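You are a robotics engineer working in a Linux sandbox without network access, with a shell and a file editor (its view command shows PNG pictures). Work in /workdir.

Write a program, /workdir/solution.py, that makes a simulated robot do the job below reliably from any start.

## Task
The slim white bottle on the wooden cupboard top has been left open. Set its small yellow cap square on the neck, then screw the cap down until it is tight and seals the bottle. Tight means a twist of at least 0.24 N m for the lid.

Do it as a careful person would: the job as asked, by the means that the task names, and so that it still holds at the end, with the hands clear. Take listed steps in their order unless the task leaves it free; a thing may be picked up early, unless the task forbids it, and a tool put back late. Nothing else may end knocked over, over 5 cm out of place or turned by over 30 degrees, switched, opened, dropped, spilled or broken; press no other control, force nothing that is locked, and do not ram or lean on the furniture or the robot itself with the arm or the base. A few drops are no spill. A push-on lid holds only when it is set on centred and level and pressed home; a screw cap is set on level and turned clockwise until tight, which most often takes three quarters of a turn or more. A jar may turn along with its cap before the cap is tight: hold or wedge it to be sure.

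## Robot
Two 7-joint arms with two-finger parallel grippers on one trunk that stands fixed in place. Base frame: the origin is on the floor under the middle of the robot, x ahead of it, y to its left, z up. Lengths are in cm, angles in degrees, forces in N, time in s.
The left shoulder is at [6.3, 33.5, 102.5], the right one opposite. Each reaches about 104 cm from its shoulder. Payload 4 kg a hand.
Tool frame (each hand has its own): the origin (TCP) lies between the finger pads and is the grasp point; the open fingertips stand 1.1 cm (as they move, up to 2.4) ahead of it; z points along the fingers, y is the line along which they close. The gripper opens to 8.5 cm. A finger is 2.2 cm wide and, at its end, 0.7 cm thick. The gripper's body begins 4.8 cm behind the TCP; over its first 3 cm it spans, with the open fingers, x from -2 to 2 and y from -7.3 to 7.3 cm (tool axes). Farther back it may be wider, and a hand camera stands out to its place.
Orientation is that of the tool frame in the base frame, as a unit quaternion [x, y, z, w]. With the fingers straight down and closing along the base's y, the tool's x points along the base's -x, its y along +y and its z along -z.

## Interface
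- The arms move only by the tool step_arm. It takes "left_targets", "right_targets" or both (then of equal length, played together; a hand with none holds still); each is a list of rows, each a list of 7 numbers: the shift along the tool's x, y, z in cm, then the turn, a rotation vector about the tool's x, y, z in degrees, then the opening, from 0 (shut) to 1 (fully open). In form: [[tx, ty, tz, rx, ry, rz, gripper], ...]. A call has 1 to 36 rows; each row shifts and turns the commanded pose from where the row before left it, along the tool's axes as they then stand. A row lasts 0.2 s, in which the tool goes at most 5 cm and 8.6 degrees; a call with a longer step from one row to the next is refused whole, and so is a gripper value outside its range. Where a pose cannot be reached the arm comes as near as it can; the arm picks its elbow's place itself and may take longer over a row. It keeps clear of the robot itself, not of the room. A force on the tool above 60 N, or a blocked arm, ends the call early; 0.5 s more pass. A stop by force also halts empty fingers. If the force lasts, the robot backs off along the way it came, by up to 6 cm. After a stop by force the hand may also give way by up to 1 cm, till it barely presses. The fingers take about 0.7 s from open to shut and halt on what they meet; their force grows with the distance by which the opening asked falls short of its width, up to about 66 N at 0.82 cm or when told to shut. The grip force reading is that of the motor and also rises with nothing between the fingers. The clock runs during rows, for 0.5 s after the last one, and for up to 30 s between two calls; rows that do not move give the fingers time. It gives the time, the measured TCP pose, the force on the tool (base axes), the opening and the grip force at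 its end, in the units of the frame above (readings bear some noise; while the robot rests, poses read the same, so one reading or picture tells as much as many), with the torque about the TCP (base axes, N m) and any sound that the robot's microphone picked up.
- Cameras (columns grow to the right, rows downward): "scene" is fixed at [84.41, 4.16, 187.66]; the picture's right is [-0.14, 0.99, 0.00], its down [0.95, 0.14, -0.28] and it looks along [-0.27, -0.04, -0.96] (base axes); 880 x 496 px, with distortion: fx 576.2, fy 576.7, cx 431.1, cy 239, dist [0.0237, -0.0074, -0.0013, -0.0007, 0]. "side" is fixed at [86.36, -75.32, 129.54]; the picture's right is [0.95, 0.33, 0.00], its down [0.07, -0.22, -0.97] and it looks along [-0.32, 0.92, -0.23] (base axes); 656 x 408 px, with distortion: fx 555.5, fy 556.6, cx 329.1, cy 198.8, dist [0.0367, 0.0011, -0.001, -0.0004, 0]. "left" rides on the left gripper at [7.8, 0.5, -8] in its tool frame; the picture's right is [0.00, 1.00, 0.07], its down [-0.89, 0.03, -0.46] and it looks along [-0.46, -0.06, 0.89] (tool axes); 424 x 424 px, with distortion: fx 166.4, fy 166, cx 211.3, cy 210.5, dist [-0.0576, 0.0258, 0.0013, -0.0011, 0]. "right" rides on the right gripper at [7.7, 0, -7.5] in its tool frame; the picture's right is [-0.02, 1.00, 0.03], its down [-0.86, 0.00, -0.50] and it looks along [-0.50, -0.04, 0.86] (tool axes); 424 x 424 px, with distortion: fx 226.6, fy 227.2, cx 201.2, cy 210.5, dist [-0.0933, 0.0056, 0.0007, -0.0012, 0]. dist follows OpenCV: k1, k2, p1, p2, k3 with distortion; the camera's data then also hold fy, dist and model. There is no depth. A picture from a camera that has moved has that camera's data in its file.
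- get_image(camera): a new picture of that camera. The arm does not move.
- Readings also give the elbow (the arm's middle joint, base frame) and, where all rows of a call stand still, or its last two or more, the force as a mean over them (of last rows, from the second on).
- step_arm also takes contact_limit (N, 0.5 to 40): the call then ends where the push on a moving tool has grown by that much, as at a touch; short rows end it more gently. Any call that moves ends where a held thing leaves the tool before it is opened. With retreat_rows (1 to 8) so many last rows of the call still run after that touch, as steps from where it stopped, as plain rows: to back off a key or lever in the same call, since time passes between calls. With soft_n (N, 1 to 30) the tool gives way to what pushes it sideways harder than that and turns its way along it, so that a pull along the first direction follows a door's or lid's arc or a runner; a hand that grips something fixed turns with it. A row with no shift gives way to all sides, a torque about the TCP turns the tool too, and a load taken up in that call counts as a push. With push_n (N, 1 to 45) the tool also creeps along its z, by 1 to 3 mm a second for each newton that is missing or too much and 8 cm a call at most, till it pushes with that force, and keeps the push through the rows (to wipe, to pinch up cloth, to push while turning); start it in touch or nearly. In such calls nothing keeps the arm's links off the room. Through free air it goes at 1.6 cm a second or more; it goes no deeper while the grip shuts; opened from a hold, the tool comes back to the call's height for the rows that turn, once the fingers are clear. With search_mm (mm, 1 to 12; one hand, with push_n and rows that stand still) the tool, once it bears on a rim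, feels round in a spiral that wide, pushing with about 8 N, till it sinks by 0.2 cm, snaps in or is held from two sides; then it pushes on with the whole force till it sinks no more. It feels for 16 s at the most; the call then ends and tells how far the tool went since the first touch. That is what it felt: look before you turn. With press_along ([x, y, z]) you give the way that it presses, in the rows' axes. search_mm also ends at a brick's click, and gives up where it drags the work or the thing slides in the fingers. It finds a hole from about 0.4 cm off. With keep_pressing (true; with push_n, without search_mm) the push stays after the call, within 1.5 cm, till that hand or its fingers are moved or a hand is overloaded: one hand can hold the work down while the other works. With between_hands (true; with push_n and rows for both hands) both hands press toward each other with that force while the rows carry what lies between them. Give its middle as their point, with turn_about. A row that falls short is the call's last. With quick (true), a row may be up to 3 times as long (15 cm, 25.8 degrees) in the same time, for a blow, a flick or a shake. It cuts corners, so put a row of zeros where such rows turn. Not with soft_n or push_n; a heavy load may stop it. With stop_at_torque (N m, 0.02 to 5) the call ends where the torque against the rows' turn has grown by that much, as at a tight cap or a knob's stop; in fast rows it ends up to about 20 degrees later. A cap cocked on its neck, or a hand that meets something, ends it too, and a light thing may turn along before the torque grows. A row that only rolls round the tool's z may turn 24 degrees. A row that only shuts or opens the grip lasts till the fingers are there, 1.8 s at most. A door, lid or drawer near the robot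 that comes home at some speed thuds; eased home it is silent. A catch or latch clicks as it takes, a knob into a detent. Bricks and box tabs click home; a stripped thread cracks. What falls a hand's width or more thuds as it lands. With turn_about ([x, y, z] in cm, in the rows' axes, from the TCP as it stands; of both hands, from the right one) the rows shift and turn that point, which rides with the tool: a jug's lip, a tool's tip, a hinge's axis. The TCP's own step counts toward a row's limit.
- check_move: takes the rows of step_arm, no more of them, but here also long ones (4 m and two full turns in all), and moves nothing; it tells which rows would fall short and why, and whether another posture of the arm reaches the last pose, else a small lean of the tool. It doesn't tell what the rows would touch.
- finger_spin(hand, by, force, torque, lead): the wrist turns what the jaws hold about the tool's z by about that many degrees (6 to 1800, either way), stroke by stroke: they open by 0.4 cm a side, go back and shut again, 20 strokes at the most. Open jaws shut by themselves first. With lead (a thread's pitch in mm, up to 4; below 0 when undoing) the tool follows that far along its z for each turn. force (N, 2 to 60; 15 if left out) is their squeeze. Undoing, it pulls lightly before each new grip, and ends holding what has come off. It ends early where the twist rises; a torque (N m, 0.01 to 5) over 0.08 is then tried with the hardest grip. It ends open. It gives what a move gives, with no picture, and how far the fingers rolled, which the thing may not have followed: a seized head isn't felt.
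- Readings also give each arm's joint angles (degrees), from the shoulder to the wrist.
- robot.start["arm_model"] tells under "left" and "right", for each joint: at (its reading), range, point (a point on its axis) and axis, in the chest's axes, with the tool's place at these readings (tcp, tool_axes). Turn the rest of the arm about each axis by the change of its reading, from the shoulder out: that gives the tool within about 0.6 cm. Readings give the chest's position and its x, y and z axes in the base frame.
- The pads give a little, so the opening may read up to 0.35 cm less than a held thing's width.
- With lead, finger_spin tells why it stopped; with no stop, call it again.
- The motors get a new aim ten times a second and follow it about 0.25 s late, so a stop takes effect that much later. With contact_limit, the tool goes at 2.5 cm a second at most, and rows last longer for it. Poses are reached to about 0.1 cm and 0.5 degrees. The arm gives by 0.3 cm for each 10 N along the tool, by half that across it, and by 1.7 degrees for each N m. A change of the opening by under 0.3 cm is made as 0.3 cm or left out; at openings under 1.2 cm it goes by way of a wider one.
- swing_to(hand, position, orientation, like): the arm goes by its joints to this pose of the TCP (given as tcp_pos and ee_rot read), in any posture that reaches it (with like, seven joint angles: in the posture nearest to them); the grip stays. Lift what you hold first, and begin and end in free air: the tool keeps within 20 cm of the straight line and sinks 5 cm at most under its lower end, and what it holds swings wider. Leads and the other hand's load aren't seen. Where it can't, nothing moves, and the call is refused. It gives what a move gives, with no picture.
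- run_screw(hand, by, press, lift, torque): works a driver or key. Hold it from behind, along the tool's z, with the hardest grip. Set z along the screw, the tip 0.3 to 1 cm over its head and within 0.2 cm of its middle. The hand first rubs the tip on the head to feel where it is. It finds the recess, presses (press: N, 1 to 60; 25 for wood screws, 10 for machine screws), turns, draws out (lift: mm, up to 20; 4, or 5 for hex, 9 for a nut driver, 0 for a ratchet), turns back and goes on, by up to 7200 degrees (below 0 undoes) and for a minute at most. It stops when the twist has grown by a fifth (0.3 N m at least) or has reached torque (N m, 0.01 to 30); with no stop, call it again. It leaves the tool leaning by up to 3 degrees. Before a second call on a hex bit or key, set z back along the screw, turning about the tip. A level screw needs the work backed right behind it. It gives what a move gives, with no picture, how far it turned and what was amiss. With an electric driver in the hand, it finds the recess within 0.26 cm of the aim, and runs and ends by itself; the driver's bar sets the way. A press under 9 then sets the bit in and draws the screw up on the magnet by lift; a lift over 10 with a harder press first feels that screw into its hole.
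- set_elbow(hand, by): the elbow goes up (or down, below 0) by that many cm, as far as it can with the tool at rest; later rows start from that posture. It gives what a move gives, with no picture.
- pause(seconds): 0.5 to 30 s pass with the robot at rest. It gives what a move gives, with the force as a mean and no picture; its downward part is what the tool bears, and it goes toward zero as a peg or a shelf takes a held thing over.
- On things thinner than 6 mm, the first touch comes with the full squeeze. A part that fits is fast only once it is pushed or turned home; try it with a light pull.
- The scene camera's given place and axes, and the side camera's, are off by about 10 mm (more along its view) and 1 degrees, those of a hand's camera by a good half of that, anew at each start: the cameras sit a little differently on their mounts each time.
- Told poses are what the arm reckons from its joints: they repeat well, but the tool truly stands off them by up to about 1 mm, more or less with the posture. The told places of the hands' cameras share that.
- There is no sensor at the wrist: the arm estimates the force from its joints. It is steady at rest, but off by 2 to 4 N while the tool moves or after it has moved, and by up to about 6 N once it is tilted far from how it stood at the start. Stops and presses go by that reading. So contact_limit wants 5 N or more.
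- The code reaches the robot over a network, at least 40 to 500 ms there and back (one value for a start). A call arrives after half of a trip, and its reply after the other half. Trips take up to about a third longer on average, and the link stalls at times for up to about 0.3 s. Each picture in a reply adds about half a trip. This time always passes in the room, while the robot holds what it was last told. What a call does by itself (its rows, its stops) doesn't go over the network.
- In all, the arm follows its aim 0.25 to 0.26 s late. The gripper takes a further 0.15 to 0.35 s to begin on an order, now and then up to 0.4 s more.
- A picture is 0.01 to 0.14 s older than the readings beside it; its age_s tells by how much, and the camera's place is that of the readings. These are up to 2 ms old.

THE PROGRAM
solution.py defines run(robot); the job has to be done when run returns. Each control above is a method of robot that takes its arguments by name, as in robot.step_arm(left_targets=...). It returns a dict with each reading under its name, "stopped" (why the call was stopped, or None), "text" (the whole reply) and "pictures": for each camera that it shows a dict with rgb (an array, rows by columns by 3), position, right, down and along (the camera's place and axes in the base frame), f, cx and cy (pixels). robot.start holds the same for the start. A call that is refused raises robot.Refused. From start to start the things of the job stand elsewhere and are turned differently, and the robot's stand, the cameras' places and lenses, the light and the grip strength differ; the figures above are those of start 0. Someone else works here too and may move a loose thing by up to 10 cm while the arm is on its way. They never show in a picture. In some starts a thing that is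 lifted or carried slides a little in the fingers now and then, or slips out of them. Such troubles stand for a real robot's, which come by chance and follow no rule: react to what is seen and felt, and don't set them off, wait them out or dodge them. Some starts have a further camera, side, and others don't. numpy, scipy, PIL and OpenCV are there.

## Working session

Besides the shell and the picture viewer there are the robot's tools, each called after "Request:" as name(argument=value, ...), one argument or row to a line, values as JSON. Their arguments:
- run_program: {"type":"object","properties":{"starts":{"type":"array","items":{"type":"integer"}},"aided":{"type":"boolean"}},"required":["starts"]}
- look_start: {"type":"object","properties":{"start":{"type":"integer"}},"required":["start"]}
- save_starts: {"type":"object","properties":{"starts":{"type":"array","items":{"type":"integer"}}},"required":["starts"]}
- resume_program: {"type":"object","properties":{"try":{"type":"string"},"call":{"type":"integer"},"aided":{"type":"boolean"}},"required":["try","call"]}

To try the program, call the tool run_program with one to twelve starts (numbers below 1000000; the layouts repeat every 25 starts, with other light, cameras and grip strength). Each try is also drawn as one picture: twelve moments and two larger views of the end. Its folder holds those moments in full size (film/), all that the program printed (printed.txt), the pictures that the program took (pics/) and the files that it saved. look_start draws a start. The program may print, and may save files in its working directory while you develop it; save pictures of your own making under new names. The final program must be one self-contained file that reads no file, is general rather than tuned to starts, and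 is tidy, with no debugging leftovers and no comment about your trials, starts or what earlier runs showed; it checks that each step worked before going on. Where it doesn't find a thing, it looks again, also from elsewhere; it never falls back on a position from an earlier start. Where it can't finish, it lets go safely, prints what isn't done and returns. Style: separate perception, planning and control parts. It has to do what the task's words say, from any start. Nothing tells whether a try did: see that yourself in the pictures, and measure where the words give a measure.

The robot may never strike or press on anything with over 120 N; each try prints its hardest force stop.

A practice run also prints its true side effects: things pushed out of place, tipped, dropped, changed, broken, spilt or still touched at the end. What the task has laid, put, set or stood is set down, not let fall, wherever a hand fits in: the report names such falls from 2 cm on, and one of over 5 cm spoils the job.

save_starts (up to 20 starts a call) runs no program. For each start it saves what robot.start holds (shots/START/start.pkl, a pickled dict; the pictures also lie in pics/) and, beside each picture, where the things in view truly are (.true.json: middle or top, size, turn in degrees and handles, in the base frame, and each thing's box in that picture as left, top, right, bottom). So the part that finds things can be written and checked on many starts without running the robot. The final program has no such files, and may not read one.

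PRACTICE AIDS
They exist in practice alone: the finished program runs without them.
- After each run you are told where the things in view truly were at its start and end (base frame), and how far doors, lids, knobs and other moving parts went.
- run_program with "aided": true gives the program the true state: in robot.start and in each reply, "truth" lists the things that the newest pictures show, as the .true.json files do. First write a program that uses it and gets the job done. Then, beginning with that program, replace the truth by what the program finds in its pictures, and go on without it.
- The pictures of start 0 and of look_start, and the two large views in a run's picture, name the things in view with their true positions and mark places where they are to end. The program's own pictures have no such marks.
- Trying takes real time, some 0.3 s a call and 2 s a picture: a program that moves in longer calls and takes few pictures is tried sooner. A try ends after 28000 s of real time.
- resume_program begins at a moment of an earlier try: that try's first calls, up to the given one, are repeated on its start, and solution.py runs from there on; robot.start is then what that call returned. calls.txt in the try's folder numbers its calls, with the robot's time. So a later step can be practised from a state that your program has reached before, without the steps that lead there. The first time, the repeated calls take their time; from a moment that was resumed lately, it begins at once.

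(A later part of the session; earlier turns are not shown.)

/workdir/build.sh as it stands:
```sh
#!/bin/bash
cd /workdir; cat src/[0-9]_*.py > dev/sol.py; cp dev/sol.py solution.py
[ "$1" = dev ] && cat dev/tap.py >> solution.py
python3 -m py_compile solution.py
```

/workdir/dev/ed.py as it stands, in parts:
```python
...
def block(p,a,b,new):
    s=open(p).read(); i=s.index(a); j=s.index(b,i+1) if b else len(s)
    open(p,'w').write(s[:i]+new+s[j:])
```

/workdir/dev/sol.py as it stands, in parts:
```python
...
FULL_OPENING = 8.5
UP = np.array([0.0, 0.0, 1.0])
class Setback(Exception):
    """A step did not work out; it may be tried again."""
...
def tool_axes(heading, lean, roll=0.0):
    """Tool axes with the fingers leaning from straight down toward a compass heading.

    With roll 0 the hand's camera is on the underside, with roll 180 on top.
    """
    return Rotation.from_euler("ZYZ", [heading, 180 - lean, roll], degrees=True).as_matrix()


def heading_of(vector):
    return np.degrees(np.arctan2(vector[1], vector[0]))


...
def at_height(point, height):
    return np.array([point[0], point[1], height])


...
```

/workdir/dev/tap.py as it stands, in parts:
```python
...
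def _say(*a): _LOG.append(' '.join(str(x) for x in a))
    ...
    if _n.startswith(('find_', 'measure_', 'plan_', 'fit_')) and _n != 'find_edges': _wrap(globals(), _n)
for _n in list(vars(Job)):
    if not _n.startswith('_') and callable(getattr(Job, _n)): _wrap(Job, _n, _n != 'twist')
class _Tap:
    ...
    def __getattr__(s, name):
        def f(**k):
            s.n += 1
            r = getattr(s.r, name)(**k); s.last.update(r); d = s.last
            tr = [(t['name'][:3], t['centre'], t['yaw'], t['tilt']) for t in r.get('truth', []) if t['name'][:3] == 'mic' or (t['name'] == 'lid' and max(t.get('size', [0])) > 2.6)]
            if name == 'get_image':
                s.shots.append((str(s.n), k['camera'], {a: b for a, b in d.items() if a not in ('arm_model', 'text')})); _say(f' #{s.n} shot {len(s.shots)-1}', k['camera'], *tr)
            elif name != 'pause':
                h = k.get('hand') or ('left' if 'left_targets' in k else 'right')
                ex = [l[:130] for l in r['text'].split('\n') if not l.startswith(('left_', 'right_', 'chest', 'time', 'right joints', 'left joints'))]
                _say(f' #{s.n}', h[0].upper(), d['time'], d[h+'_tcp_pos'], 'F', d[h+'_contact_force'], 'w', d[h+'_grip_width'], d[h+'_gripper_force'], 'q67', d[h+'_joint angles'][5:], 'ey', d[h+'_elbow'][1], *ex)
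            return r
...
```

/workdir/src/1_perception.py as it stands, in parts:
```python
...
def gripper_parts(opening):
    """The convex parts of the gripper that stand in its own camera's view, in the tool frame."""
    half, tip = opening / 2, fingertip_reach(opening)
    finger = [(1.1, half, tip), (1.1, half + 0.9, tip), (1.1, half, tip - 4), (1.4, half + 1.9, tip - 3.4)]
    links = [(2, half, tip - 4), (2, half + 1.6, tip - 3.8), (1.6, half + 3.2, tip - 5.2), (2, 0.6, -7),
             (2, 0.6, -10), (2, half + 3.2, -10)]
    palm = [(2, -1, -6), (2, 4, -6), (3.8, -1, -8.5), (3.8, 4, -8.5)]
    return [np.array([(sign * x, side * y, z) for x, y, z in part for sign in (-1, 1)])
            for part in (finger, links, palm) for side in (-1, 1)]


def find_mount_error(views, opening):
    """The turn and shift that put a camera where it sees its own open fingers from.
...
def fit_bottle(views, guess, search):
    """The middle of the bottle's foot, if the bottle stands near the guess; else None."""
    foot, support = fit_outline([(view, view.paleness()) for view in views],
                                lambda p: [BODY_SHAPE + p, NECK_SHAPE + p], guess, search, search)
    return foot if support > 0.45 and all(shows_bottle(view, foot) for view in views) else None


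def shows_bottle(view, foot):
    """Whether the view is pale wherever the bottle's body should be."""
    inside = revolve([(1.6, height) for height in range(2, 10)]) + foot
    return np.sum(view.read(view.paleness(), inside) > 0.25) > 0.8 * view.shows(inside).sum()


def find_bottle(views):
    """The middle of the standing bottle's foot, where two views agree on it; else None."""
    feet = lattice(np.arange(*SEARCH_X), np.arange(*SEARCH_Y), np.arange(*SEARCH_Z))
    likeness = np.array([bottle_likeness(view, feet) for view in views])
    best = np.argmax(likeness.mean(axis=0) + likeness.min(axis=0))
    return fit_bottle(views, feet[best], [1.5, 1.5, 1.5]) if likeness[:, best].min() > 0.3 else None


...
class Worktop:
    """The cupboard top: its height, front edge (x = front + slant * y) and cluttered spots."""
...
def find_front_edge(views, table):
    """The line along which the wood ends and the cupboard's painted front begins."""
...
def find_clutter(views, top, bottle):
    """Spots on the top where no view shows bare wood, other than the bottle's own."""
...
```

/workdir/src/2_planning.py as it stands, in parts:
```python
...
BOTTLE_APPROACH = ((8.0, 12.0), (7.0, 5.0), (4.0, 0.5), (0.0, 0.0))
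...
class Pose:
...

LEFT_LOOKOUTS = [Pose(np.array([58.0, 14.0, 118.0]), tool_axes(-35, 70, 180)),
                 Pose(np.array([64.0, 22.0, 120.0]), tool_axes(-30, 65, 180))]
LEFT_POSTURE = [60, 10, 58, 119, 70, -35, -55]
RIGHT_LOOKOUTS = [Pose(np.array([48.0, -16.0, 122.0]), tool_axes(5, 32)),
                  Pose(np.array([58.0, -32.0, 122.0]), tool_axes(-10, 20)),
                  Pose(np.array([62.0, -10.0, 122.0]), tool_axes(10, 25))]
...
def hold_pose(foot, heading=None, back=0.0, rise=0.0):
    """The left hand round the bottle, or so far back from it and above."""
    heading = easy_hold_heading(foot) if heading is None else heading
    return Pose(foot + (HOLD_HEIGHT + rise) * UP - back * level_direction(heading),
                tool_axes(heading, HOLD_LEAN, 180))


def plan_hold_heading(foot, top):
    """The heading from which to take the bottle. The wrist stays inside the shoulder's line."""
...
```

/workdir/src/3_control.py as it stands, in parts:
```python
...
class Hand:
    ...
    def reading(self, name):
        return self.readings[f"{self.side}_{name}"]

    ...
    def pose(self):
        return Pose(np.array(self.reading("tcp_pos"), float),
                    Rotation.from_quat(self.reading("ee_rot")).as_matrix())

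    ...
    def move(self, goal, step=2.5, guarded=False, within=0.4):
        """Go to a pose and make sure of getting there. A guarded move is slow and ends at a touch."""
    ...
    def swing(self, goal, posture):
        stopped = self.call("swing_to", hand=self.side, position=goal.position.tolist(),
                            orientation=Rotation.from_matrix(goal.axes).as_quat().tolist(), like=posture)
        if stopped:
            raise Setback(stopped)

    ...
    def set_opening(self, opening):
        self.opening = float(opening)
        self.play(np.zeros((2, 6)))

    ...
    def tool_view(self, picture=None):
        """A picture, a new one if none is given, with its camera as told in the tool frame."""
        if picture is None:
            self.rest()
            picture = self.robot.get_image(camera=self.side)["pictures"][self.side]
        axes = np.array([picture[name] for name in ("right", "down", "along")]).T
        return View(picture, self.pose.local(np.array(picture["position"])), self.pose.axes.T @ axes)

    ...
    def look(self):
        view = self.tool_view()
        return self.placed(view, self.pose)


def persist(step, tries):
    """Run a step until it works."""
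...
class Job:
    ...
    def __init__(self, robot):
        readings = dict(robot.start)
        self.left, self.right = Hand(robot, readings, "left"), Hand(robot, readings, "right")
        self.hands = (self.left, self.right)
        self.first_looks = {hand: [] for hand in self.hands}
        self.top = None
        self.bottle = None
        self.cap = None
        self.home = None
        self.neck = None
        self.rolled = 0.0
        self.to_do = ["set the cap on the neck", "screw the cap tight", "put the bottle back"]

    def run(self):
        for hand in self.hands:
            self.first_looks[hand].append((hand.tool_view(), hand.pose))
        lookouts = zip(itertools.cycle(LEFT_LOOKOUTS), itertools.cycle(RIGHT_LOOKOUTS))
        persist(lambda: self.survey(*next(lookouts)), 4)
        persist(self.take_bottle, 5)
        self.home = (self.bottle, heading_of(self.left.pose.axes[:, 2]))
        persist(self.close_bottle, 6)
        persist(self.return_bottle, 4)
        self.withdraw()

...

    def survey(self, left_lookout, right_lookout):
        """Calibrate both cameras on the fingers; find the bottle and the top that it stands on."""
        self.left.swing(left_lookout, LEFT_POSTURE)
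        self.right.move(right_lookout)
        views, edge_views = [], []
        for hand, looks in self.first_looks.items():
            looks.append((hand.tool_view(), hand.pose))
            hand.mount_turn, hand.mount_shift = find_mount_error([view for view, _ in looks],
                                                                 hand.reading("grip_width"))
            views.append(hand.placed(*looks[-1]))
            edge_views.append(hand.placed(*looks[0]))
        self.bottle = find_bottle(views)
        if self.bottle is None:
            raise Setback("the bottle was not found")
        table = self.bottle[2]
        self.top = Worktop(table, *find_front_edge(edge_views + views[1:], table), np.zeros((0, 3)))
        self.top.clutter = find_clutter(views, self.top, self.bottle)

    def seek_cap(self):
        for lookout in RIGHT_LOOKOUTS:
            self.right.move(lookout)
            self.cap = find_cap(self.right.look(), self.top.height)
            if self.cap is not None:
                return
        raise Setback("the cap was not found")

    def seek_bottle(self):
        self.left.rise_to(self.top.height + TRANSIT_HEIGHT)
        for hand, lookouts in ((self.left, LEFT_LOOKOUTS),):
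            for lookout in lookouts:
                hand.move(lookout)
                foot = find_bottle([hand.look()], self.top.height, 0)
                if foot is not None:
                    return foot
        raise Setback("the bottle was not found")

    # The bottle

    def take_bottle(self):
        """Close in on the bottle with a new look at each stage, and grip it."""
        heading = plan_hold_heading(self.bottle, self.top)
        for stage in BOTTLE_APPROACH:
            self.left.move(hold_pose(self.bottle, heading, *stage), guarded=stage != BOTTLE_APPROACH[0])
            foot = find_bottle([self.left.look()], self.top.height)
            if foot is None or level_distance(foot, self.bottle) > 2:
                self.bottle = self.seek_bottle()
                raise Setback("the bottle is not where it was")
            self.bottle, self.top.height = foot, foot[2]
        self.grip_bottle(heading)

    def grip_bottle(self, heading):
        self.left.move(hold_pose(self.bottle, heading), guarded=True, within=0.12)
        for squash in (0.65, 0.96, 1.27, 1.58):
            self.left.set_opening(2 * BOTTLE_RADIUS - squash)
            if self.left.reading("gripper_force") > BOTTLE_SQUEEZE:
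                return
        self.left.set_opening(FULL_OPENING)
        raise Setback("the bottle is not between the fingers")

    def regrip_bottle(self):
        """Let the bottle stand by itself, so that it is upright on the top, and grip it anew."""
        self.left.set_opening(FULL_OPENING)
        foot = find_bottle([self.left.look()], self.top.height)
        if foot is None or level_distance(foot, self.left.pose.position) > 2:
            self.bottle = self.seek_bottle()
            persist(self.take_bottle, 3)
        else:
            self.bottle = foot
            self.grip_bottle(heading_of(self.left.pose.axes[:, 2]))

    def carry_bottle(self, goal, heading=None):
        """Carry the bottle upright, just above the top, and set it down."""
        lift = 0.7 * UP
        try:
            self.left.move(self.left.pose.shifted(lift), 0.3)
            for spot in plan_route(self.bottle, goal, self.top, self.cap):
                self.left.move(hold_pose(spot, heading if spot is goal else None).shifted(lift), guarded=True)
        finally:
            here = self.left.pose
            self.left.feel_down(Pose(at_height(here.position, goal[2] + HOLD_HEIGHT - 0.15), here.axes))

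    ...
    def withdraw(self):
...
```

View /tmp/o.png

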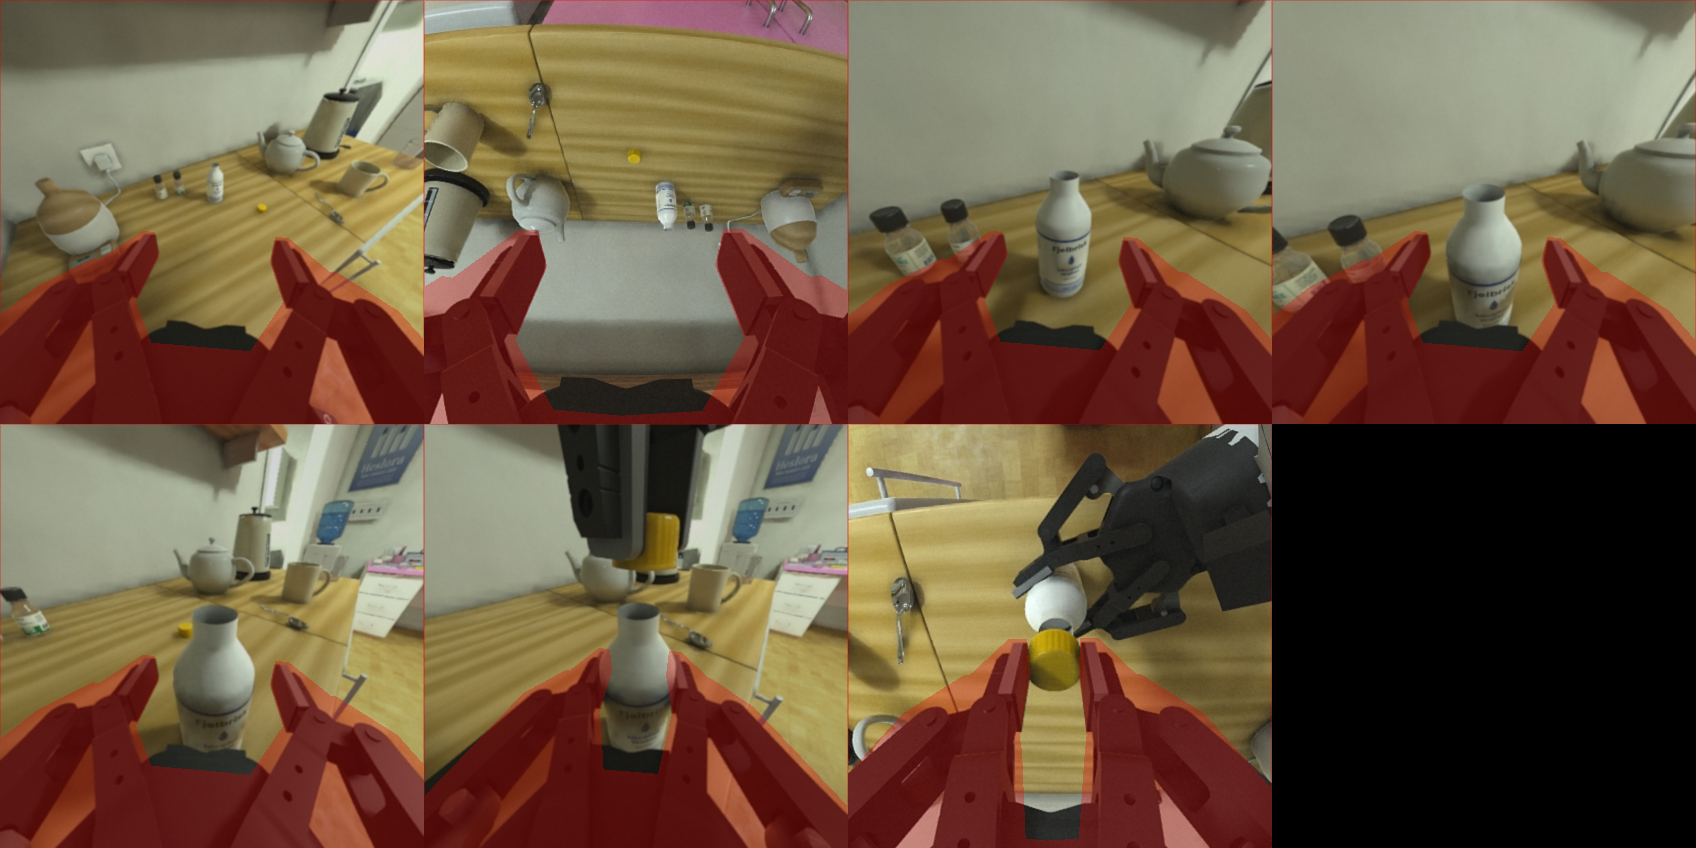

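```bash
cd /workdir; cat > /tmp/e.py <<'E'
import sys; sys.path.insert(0,'dev'); from ed import *
P='src/1_perception.py'; C='src/3_control.py'; L='src/2_planning.py'
sub(P,('palm = [(2, -1, -6), (2, 4, -6), (3.8, -1, -8.5), (3.8, 4, -8.5)]','palm = [(2, -1, -4.8), (2, 4, -4.8), (3.8, -1, -9), (3.8, 4, -9)]'),
('for height in range(2, 10)]','for height in range(6, 11)]'))
block(L,'LEFT_LOOKOUTS =','LEFT_POSTURE','''LEFT_LOOKOUTS = [Pose(np.array([52.0, 16.0, 121.0]), tool_axes(-32, 50, 180)),
                 Pose(np.array([62.0, 20.0, 120.0]), tool_axes(-32, 65, 180))]
''')
block(C,'    def survey(','    def seek_cap','''    def survey(self):
        """Find the bottle, and what else stands about, from the next pair of lookouts."""
        views = []
        for hand, lookout in zip(self.hands, next(self.lookouts)):
            hand.move(lookout)
        views = [hand.look() for hand in self.hands]
        foot = find_bottle(views)
        if foot is None:
            raise Setback("the bottle was not found")
        self.bottle = foot
        self.top = Worktop(foot[2], *find_front_edge(views, foot[2]), np.zeros((0, 3)))
        self.top.clutter = find_clutter(views, self.top, foot)

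    def calibrate(self):
        """Go to the lookouts, and correct each camera by how it sees its fingers there and before."""
        first_views = [hand.tool_view() for hand in self.hands]
        self.left.swing(LEFT_LOOKOUTS[0], LEFT_POSTURE)
        self.right.move(RIGHT_LOOKOUTS[0])
        for hand, view in zip(self.hands, first_views):
            hand.mount_turn, hand.mount_shift = find_mount_error([view, hand.tool_view()],
                                                                 hand.reading("grip_width"))

''')
block(C,'    def seek_bottle','    def grip_bottle','''    def seek_bottle(self):
        self.lookouts = zip(itertools.cycle(LEFT_LOOKOUTS), itertools.cycle(RIGHT_LOOKOUTS))
        persist(self.survey, 6)

    # The bottle

    def sight_bottle(self):
        foot = fit_bottle([self.left.look()], self.bottle, [1.8, 1.8, 1.0])
        if foot is None:
            raise Setback("the bottle is not where it was")
        self.bottle, self.top.height = foot, foot[2]

    def take_bottle(self):
        """Close in on the bottle with a new look at each stage, and grip it."""
        self.seek_bottle()
        heading = plan_hold_heading(self.bottle, self.top)
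        try:
            for stage in BOTTLE_APPROACH:
                self.left.move(hold_pose(self.bottle, heading, *stage), guarded=stage != BOTTLE_APPROACH[0])
                self.sight_bottle()
            self.grip_bottle(heading)
        except Setback:
            self.withdraw()
            raise

''')
block(C,'    def regrip_bottle','    def carry_bottle','''    def regrip_bottle(self):
        """Let the bottle stand by itself, so that it is upright on the top, and grip it anew."""
        self.left.set_opening(FULL_OPENING)
        self.bottle = at_height(self.left.pose.position, self.bottle[2])
        try:
            self.sight_bottle()
            self.grip_bottle(heading_of(self.left.pose.axes[:, 2]))
        except Setback:
            self.withdraw()
            persist(self.take_bottle, 3)

''')
block(C,'        for hand in self.hands:\n            self.first_looks','        persist(self.take_bottle, 5)','        self.calibrate()\n')
sub(C,('        self.first_looks = {hand: [] for hand in self.hands}\n','        self.lookouts = None\n'))
sub('dev/tap.py',('for _n in list(vars(Job)):','''CHEAT = True
_TRUE = {}
def _cheat(name, key):
    f = globals()[name]
    def g(*a, **k):
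        r = f(*a, **k); t = _TRUE.get(key)
        if t is not None:
            _say('  ERR', name, None if r is None else r - t)
            if CHEAT and (r is None or np.linalg.norm(r - t) > 1.5):
                if name == 'fit_bottle' and np.linalg.norm(a[1] - t) > 2.5: return None
                print('CHEAT', name, r, t); return t.copy()
        return r
    globals()[name] = g
_cheat('find_bottle', 'mic'); _cheat('fit_bottle', 'mic'); _cheat('find_cap', 'lid')
for _n in list(vars(Job)):'''),
("            if name == 'get_image':","            for t in tr: _TRUE[t[0]] = np.array(t[1]) - (6.65 * UP if t[0] == 'mic' else 0)\n            if name == 'get_image':"))
E
python3 /tmp/e.py; ./build.sh dev
```

```text
(no output)
```

Request:
run_program(
  starts=[0,1],
  aided=true,
)

```text
start 0: the program crashed; ended at 189 s after 148 calls; force stops 0; side effects: pressed on wall p2 with the arm or base; picture: runs/011_start0/film.png
truly, at the start (base frame, cm): micellar water bottle middle [87.6, -4.3, 97.8], turned -103.0 degrees; teaspoon middle [65.6, -31.9, 91.8], turned 155.0 degrees; mug middle [65.2, -46.9, 95.9], turned -147.0 degrees; lid middle [75.5, -13.3, 92.0], turned 133.0 degrees
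truly, at the end (base frame, cm): micellar water bottle middle [59.1, -4.5, 97.8], turned -128.0 degrees; lid middle [59.1, -4.5, 104.2], turned 128.0 degrees; teaspoon middle [65.6, -31.9, 91.8], turned 155.0 degrees; scent diffuser mist key middle [82.5, 28.4, 94.8], slid to -0.0 (shut 0.0, open 0.2); mug middle [65.2, -46.9, 95.9], turned -147.0 degrees; lid middle [95.9, 4.4, 98.6], turned -135.0 degrees; oil dropper bottle middle [95.9, 4.4, 95.1], turned -135.0 degrees
truly, parts that move: scent diffuser mist key slides from 0 (shut) to 2 (open) mm: -0 at the start, -0 to -0 on the way, -0 at the end; scent diffuser lid turns from 0 (shut) to 80 (open) degrees: -0 at the start, -0 to -0 on the way, -0 at the end
in close_bottle
    self.stand_bottle_at(plan_stand(self.bottle, self.top, self.cap))
    ~~~~~~~~~~~~~~~~~~~~^^^^^^^^^^^^^^^^^^^^^^^^^^^^^^^^^^^^^^^^^^^^^
  File "solution.py", line 1083, in g
    try: r = f(*a, **k)
             ~^^^^^^^^^
  File "solution.py", line 892, in stand_bottle_at
    self.regrip_bottle()
    ~~~~~~~~~~~~~~~~~~^^
  File "solution.py", line 1083, in g
    try: r = f(*a, **k)
             ~^^^^^^^^^
  File "solution.py", line 873, in regrip_bottle
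    self.withdraw()
    ~~~~~~~~~~~~~^^
  File "solution.py", line 1083, in g
    try: r = f(*a, **k)
             ~^^^^^^^^^
  File "solution.py", line 1054, in withdraw
    hand.move(hold_pose(foot, heading, *stage), 1.0)
    ~~~~~~~~~^^^^^^^^^^^^^^^^^^^^^^^^^^^^^^^^^^^^^^^
  File "solution.py", line 710, in move
    raise Setback(stopped)
<run_path>.Setback: stopped in row 5 (left hand): the arm was blocked (upper arm on something outside); the commanded pose is now the measured one

The above exception was the direct cause of the following exception:

Traceback (most recent call last):
  File "solution.py", line 1061, in run
    job.run()
    ~~~~~~~^^
  File "solution.py", line 1083, in g
    try: r = f(*a, **k)
             ~^^^^^^^^^
  File "solution.py", line 795, in run
    persist(self.close_bottle, 6)
    ~~~~~~~^^^^^^^^^^^^^^^^^^^^^^
  File "solution.py", line 771, in persist
    raise Failure(str(setback)) from setback
<run_path>.Failure: stopped in row 5 (left hand): the arm was blocked (upper arm on something outside); the commanded pose is now the measured one

During handling of the above exception, another exception occurred:

Traceback (most recent call last):
  File "solution.py", line 1127, in run
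    try: _run(tap)
         ~~~~^^^^^
  File "solution.py", line 1064, in run
    job.withdraw()
    ~~~~~~~~~~~~^^
  File "solution.py", line 1083, in g
    try: r = f(*a, **k)
             ~^^^^^^^^^
  File "solution.py", line 1054, in withdraw
    hand.move(hold_pose(foot, heading, *stage), 1.0)
    ~~~~~~~~~^^^^^^^^^^^^^^^^^^^^^^^^^^^^^^^^^^^^^^^
  File "solution.py", line 710, in move
    raise Setback(stopped)
<run_path>.Setback: stopped in row 3 (left hand): the arm was blocked (upper arm on something outside); the commanded pose is now the measured one

start 1: the program ran to its end; ended at 65 s after 51 calls; force stops 0; side effects: none; picture: runs/011_start1/film.png
truly, at the start (base frame, cm): micellar water bottle middle [60.0, 2.9, 97.8], turned 115.0 degrees; teaspoon middle [69.5, -26.4, 91.8], turned 162.0 degrees; lid middle [71.6, -1.7, 92.0], turned 58.0 degrees; mug middle [64.4, -42.0, 95.9], turned -63.0 degrees
truly, at the end (base frame, cm): micellar water bottle middle [60.0, 2.9, 97.8], turned 115.0 degrees; lid middle [71.6, -1.7, 92.0], turned 58.0 degrees; teaspoon middle [69.5, -26.4, 91.8], turned 162.0 degrees; lid middle [86.5, 16.7, 98.6], turned -57.0 degrees; lid middle [87.3, 23.2, 98.6], turned -123.0 degrees; mug middle [64.4, -42.0, 95.9], turned -63.0 degrees; oil dropper bottle middle [86.5, 16.7, 95.1], turned -57.0 degrees; oil dropper bottle middle [87.3, 23.2, 95.1], turned -123.0 degrees; scent diffuser mist key middle [81.6, 35.9, 94.8], slid to -0.0 (shut 0.0, open 0.2)
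truly, parts that move: scent diffuser mist key slides from 0 (shut) to 2 (open) mm: -0 at the start, -0 to -0 on the way, -0 at the end
Trying again: stopped in row 5 (left hand): the arm was blocked; the commanded pose is now the measured one
Trying again: stopped in row 4 (left hand): the arm was blocked (upper arm on something outside); the commanded pose is now the measured one
Trying again: stopped in row 5 (left hand): the arm was blocked; the commanded pose is now the measured one
Trying again: stopped in row 5 (left hand): the arm was blocked; the commanded pose is now the measured one
Not done: set the cap on the neck, screw the cap tight, put the bottle back (stopped in row 4 (left hand): the arm was blocked (upper arm on something outside); the commanded pose is now the measured one).
```

```bash
cd /workdir; cat runs/011_start0/log.txt | grep -v 'shot\|fit_outline' | cut -c1-210 | head -130; echo; grep -v 'shot\|fit_outline' runs/011_start1/log.txt | cut -c1-200 | head -30
```

```text
>> run
>> calibrate
 #5 L 10.1 [52.0, 16.03, 121.01] F [-1.7, 1.1, 1.1] w 8.53 0.1 q67 [35.6, 10.3] ey 42.81
 #6 R 12.0 [48.03, -16.01, 122.02] F [-1.1, -0.1, 1.4] w 8.53 0.1 q67 [67.9, 153.8] ey -33.19
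  = find_mount_error (<(3, 3)> [ 0.12  0.07 -0.54]) 0.3s
  = find_mount_error (<(3, 3)> [-0.76  0.16  0.28]) 0.3s
>> take_bottle
>> seek_bottle
>> survey
 #11 L 15.7 [52.0, 16.03, 121.02] F [-1.6, 0.9, 1.1] w 8.53 0.1 q67 [35.6, 10.3] ey 42.79
 #12 R 16.4 [47.96, -15.92, 122.02] F [-0.8, -0.5, 0.9] w 8.53 0.2 q67 [68.0, 153.5] ey -33.29
  = fit_bottle [87.01 -4.37 91.39] 0.4s
  ERR fit_bottle [-0.59 -0.07  0.24]
  = find_bottle [87.01 -4.37 91.39] 0.6s
  ERR find_bottle [-0.59 -0.07  0.24]
  = find_front_edge [51.75 -0.01] 0.0s
  = find_clutter <(418, 3)> 0.0s
  = plan_hold_heading -33.26 0.0s
 #17 L 22.9 [80.3, -0.14, 110.83] F [-0.8, 0.4, 2.1] w 8.53 0.1 q67 [-30.8, 40.1] ey 40.13
>> sight_bottle
  = fit_bottle [87.1  -4.2  91.68] 0.2s
  ERR fit_bottle [-0.5   0.1   0.53]
 #20 L 27.5 [81.25, -0.39, 104.22] F [-1.4, 1.3, 1.6] w 8.53 0.1 q67 [-36.5, 41.5] ey 40.51
>> sight_bottle
  = fit_bottle [87.38 -4.43 91.37] 0.2s
  ERR fit_bottle [-0.22 -0.13  0.22]
 #23 L 31.8 [83.98, -2.31, 99.34] F [-1.3, 0.7, 0.2] w 8.53 0.0 q67 [-35.8, 42.3] ey 38.69
>> sight_bottle
  = fit_bottle [87.47 -4.48 91.28] 0.2s
  ERR fit_bottle [-0.13 -0.18  0.13]
 #26 L 35.4 [87.44, -4.49, 98.74] F [-1.7, 1.1, 0.8] w 8.53 0.1 q67 [-31.1, 41.4] ey 35.9
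>> sight_bottle
  = fit_bottle None 0.2s
  ERR fit_bottle None
>> grip_bottle
 #29 L 37.5 [87.64, -4.32, 98.66] F [-1.5, 0.8, 1.3] w 8.53 0.0 q67 [-30.8, 41.3] ey 36.01
 #30 L 39.5 [87.61, -4.37, 98.61] F [-2.3, 1.2, 1.1] w 4.41 15.7 q67 [-30.3, 41.4] ey 35.98
 #31 L 40.7 [87.6, -4.36, 98.61] F [-2.2, 1.4, 1.1] w 4.35 33.5 q67 [-30.3, 41.4] ey 35.98
>> close_bottle
>> seek_cap
 #32 R 41.4 [48.02, -16.08, 121.99] F [-0.7, 0.5, -0.1] w 8.53 0.1 q67 [67.9, 153.9] ey -33.21
  = find_cap [ 75.12 -13.33  92.05] 0.0s
  ERR find_cap [-0.38 -0.03  0.05]
  = plan_stand [60.5  -3.   91.15] 0.1s
>> stand_bottle_at
>> carry_bottle
 #35 L 43.9 [87.65, -4.37, 99.32] F [-1.4, 1.4, -0.4] w 4.35 33.7 q67 [-29.7, 41.5] ey 35.91
  = plan_route ([60.5  -3.   91.15]) 0.0s
 #36 L 55.0 [62.83, -5.11, 99.35] F [-0.5, 0.5, -0.4] w 4.32 31.3 q67 [-43.1, 38.4] ey 45.0 the left upper arm leant on something, up to 66 N hardest press of base, trunk or arm so far: 65 N stops so far: 1 sto
 #37 L 57.4 [62.83, -5.12, 98.62] F [-0.6, 0.6, 2.2] w 4.32 31.2 q67 [-43.5, 38.9] ey 45.0 hardest press of base, trunk or arm so far: 65 N stops so far: 1
  ! carry_bottle Setback('stopped in row 10 (left hand): the arm was blocked (upper arm on something outside); the commanded pose is now the measured one')
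>> regrip_bottle
 #38 L 59.0 [62.87, -5.08, 98.54] F [-0.8, 0.6, 0.8] w 8.53 0.1 q67 [-43.5, 38.9] ey 44.99 hardest press of base, trunk or arm so far: 65 N stops so far: 1
>> sight_bottle
  = fit_bottle [62.81 -5.15 91.2 ] 0.2s
  ERR fit_bottle [-0.19 -0.15  0.05]
>> grip_bottle
 #41 L 61.2 [62.77, -5.22, 98.64] F [-0.3, 0.6, 0.9] w 8.53 0.0 q67 [-43.6, 38.6] ey 44.99 hardest press of base, trunk or arm so far: 65 N stops so far: 1
 #42 L 63.1 [62.77, -5.2, 98.72] F [-0.7, 0.6, 1.0] w 4.35 13.7 q67 [-43.5, 38.6] ey 45.0 hardest press of base, trunk or arm so far: 65 N stops so far: 1
 #43 L 64.3 [62.75, -5.19, 98.72] F [-1.1, 0.9, 3.6] w 4.32 33.2 q67 [-43.6, 38.6] ey 44.99 hardest press of base, trunk or arm so far: 65 N stops so far: 1
  ! stand_bottle_at Setback('stopped in row 10 (left hand): the arm was blocked (upper arm on something outside); the commanded pose is now the measured one')
>> clear_right_hand
>> unwind
 #44 R 65.8 [47.93, -15.92, 121.9] F [-1.2, -0.4, -0.5] w 4.41 0.0 q67 [66.7, 155.4] ey -32.5 hardest press of base, trunk or arm so far: 65 N stops so far: 1
 #45 R 66.8 [48.08, -16.04, 122.03] F [-0.6, -0.4, 0.6] w 4.41 0.1 q67 [67.9, 153.8] ey -33.3 hardest press of base, trunk or arm so far: 65 N stops so far: 1
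  ! close_bottle Setback('stopped in row 10 (left hand): the arm was blocked (upper arm on something outside); the commanded pose is now the measured one')
>> close_bottle
>> seek_cap
 #46 R 67.6 [47.95, -15.9, 122.03] F [-0.1, -0.3, 0.8] w 4.41 0.0 q67 [68.0, 153.8] ey -33.3 hardest press of base, trunk or arm so far: 65 N stops so far: 1
  = find_cap [ 75.01 -13.33  92.1 ] 0.1s
  ERR find_cap [-0.49 -0.03  0.1 ]
  = plan_stand [60.5 -3.  91.2] 0.0s
>> stand_bottle_at
>> carry_bottle
 #49 L 70.1 [62.74, -5.17, 99.31] F [-0.8, 0.2, -0.7] w 4.29 32.9 q67 [-43.0, 38.4] ey 45.1 hardest press of base, trunk or arm so far: 65 N stops so far: 1
  = plan_route ([60.5 -3.  91.2]) 0.0s
 #50 L 72.8 [59.41, -4.89, 99.24] F [-0.1, 0.3, 0.1] w 4.29 32.5 q67 [-46.5, 36.0] ey 44.88 the left upper arm leant on something, up to 70 N hardest press of base, trunk or arm so far: 70 N stops so far: 2 sto
 #51 L 74.8 [59.42, -4.88, 98.73] F [-0.6, 0.8, 4.1] w 4.29 32.5 q67 [-47.0, 36.5] ey 44.92 hardest press of base, trunk or arm so far: 70 N stops so far: 2
  ! carry_bottle Setback('stopped in row 2 (left hand): the arm was blocked (upper arm on something outside); the commanded pose is now the measured one')
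>> regrip_bottle
 #52 L 76.8 [59.43, -4.88, 98.73] F [0.0, 0.2, 1.1] w 8.53 0.1 q67 [-47.0, 36.6] ey 44.92 hardest press of base, trunk or arm so far: 70 N stops so far: 2
>> sight_bottle
  = fit_bottle [59.39 -4.97 91.14] 0.2s
  ERR fit_bottle [-0.11 -0.17 -0.01]
>> grip_bottle
 #55 L 78.9 [59.32, -4.99, 98.4] F [-0.5, 0.3, 1.2] w 8.53 0.1 q67 [-47.5, 36.9] ey 44.79 hardest press of base, trunk or arm so far: 70 N stops so far: 2
 #56 L 79.7 [59.43, -5.01, 98.65] F [-0.3, 0.7, 0.3] w 8.53 0.1 q67 [-46.6, 36.7] ey 44.71 hardest press of base, trunk or arm so far: 70 N stops so far: 2
 #57 L 81.8 [59.42, -5.01, 98.68] F [-0.3, 0.5, 0.5] w 4.35 12.6 q67 [-46.5, 36.7] ey 44.71 hardest press of base, trunk or arm so far: 70 N stops so far: 2
 #58 L 83.2 [59.42, -5.0, 98.68] F [-0.5, 0.7, 0.6] w 4.29 32.7 q67 [-46.5, 36.7] ey 44.79 hardest press of base, trunk or arm so far: 70 N stops so far: 2
  ! stand_bottle_at Setback('stopped in row 2 (left hand): the arm was blocked (upper arm on something outside); the commanded pose is now the measured one')
>> clear_right_hand
>> unwind
 #59 R 84.2 [47.99, -15.94, 122.01] F [-0.1, -0.7, 0.9] w 4.41 0.0 q67 [68.0, 153.7] ey -33.3 hardest press of base, trunk or arm so far: 70 N stops so far: 2
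 #60 R 85.0 [47.99, -15.94, 122.01] F [-0.1, -0.7, 0.9] w 4.41 0.2 q67 [68.0, 153.7] ey -33.3 hardest press of base, trunk or arm so far: 70 N stops so far: 2
  ! close_bottle Setback('stopped in row 2 (left hand): the arm was blocked (upper arm on something outside); the commanded pose is now the measured one')
>> close_bottle
>> seek_cap
 #61 R 85.7 [48.01, -16.06, 122.0] F [-0.6, -0.4, 1.0] w 4.41 0.0 q67 [67.8, 154.0] ey -33.11 hardest press of base, trunk or arm so far: 70 N stops so far: 2
  = find_cap [ 75.1  -13.28  92.04] 0.0s
  ERR find_cap [-0.4   0.02  0.04]
  = plan_stand [60.5  -3.   91.14] 0.0s
>> stand_bottle_at
>> carry_bottle
 #64 L 88.2 [59.44, -4.99, 99.33] F [-0.3, -0.1, -1.2] w 4.29 32.8 q67 [-45.9, 36.4] ey 44.82 hardest press of base, trunk or arm so far: 70 N stops so far: 2
  = plan_route ([60.5  -3.   91.14]) 0.0s
 #65 L 89.6 [59.92, -3.87, 99.33] F [-0.1, 0.8, 0.4] w 4.29 32.2 q67 [-46.7, 36.6] ey 45.81 the left upper arm leant on something, up to 34 N hardest press of base, trunk or arm so far: 70 N stops so far: 2
 #66 L 90.6 [60.03, -4.07, 99.29] F [-0.5, 0.6, -0.1] w 4.29 32.1 q67 [-45.7, 36.2] ey 45.9 the left upper arm leant on something, up to 68 N hardest press of base, trunk or arm so far: 70 N stops so far: 2
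 #67 L 91.6 [59.53, -4.21, 99.53] F [0.1, 0.2, 1.0] w 4.29 33.1 q67 [-46.2, 36.9] ey 45.8 the left upper arm leant on something, up to 71 N hardest press of base, trunk or arm so far: 71 N stops so far: 3 stopp
 #68 L 94.4 [59.65, -4.12, 98.72] F [0.6, 1.3, 0.7] w 4.29 33.1 q67 [-46.8, 37.6] ey 45.81 the left upper arm leant on something, up to 28 N hardest press of base, trunk or arm so far: 71 N stops so far: 3
  ! carry_bottle Setback('stopped in row 1 (left hand): the arm was blocked (upper arm on something outside); the commanded pose is now the measured one')
>> regrip_bottle
 #69 L 96.0 [59.68, -4.05, 98.55] F [0.4, 0.7, -0.4] w 8.53 0.0 q67 [-47.3, 37.7] ey 45.72 the left upper arm leant on something, up to 29 N hardest press of base, trunk or arm so far: 71 N stops so far: 3
>> sight_bottle
  = fit_bottle [59.67 -4.18 91.16] 0.2s
  ERR fit_bottle [-0.13 -0.08  0.01]
>> grip_bottle
 #72 L 98.1 [59.77, -4.04, 98.63] F [0.6, 0.7, -0.5] w 8.53 0.0 q67 [-47.2, 37.7] ey 45.72 the left upper arm leant on something, up to 21 N hardest press of base, trunk or arm so far: 71 N stops so far: 3
 #73 L 98.9 [59.76, -4.08, 98.62] F [0.7, 0.5, -0.6] w 8.53 0.0 q67 [-47.1, 37.7] ey 45.72 the left upper arm leant on something, up to 15 N hardest press of base, trunk or arm so far: 71 N stops so far: 3
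 #74 L 99.6 [59.67, -4.09, 98.64] F [0.2, 0.6, -0.4] w 8.53 0.2 q67 [-47.2, 37.8] ey 45.72 the left upper arm leant on something, up to 9 N hardest press of base, trunk or arm so far: 71 N stops so far: 3
 #75 L 101.2 [59.67, -4.23, 98.66] F [0.2, 1.3, -0.5] w 4.41 10.2 q67 [-46.6, 37.5] ey 45.72 the left upper arm leant on something, up to 11 N hardest press of base, trunk or arm so far: 71 N stops so far: 3
 #76 L 102.4 [59.64, -4.19, 98.67] F [-0.8, 0.3, 0.4] w 4.29 31.5 q67 [-46.9, 37.7] ey 45.72 the left upper arm leant on something, up to 15 N hardest press of base, trunk or arm so far: 71 N stops so far: 3
  ! stand_bottle_at Setback('stopped in row 1 (left hand): the arm was blocked (upper arm on something outside); the commanded pose is now the measured one')
>> clear_right_hand
>> unwind
 #77 R 103.3 [48.0, -16.08, 121.99] F [-1.4, -1.6, -0.1] w 4.41 0.3 q67 [67.8, 154.0] ey -33.11 the left upper arm leant on something, up to 8 N hardest press of base, trunk or arm so far: 71 N stops so far: 3
 #78 R 104.1 [48.0, -16.02, 122.0] F [-1.5, -1.5, -0.1] w 4.41 0.1 q67 [67.8, 153.7] ey -33.22 the left upper arm leant on something, up to 11 N hardest press of base, trunk or arm so far: 71 N stops so far: 3
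  ! close_bottle Setback('stopped in row 1 (left hand): the arm was blocked (upper arm on something outside); the commanded pose is now the measured one')
>> close_bottle
>> seek_cap
 #79 R 104.9 [48.0, -15.97, 122.0] F [-1.6, -0.9, -0.2] w 4.41 0.1 q67 [68.0, 153.8] ey -33.31 the left upper arm leant on something, up to 10 N hardest press of base, trunk or arm so far: 71 N stops so far: 3

>> run
>> calibrate
 #5 L 11.1 [51.95, 16.01, 121.01] F [1.0, -0.7, -0.7] w 8.53 0.1 q67 [35.5, 10.4] ey 43.02
 #6 R 13.1 [47.99, -16.06, 122.03] F [-2.7, 2.0, 0.1] w 8.53 0.1 q67 [68.2, 152.1] ey -33.89
  = find_mount_error (<(3, 3)> [-0.53 -0.08  0.86]) 0.2s
  = find_mount_error (<(3, 3)> [ 0.54  0.64 -0.61]) 0.2s
>> take_bottle
>> seek_bottle
>> survey
 #11 L 18.0 [52.03, 16.02, 121.05] F [1.9, 0.1, -1.4] w 8.53 0.1 q67 [36.1, 9.7] ey 42.61
 #12 R 18.9 [48.0, -16.06, 121.95] F [-2.8, 3.0, -0.6] w 8.53 0.0 q67 [67.9, 152.9] ey -33.89
  = fit_bottle [60.12  3.28 90.57] 0.3s
  ERR fit_bottle [ 0.12  0.38 -0.58]
  = find_bottle [60.12  3.28 90.57] 0.5s
  ERR find_bottle [ 0.12  0.38 -0.58]
  = find_front_edge [53.   -0.07] 0.0s
  = find_clutter <(231, 3)> 0.0s
  = plan_hold_heading -49.02 0.0s
 #17 L 24.4 [53.34, 13.38, 116.41] F [3.1, 0.3, -2.4] w 8.53 0.1 q67 [8.1, 23.9] ey 47.61 the left upper arm leant on something, up to 54 N hardest press of base, trunk or arm so far: 46 N stops so fa
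>> withdraw
 #18 L 25.5 [53.33, 13.36, 116.43] F [2.3, -0.1, -2.4] w 8.53 0.0 q67 [8.1, 23.9] ey 47.61 the left upper arm leant on something, up to 15 N hardest press of base, trunk or arm so far: 46 N stops so f
  ! take_bottle Setback('stopped in row 5 (left hand): the arm was blocked; the commanded pose is now the measured one')
>> take_bottle
>> seek_bottle
>> survey
 #19 L 26.9 [52.08, 16.22, 121.02] F [1.9, 1.6, -1.6] w 8.53 0.1 q67 [34.9, 12.4] ey 42.59 the left upper arm leant on something, up to 13 N hardest press of base, trunk or arm so far: 46 N stops so f
 #20 R 27.8 [48.03, -16.0, 122.03] F [-1.5, 1.1, -0.3] w 8.53 0.0 q67 [68.0, 152.8] ey -33.9 hardest press of base, trunk or arm so far: 46 N stops so far: 1
  = fit_bottle [60.14  3.24 90.66] 0.3s
  ERR fit_bottle [ 0.14  0.34 -0.49]
  = find_bottle [60.14  3.24 90.66] 0.6s
```

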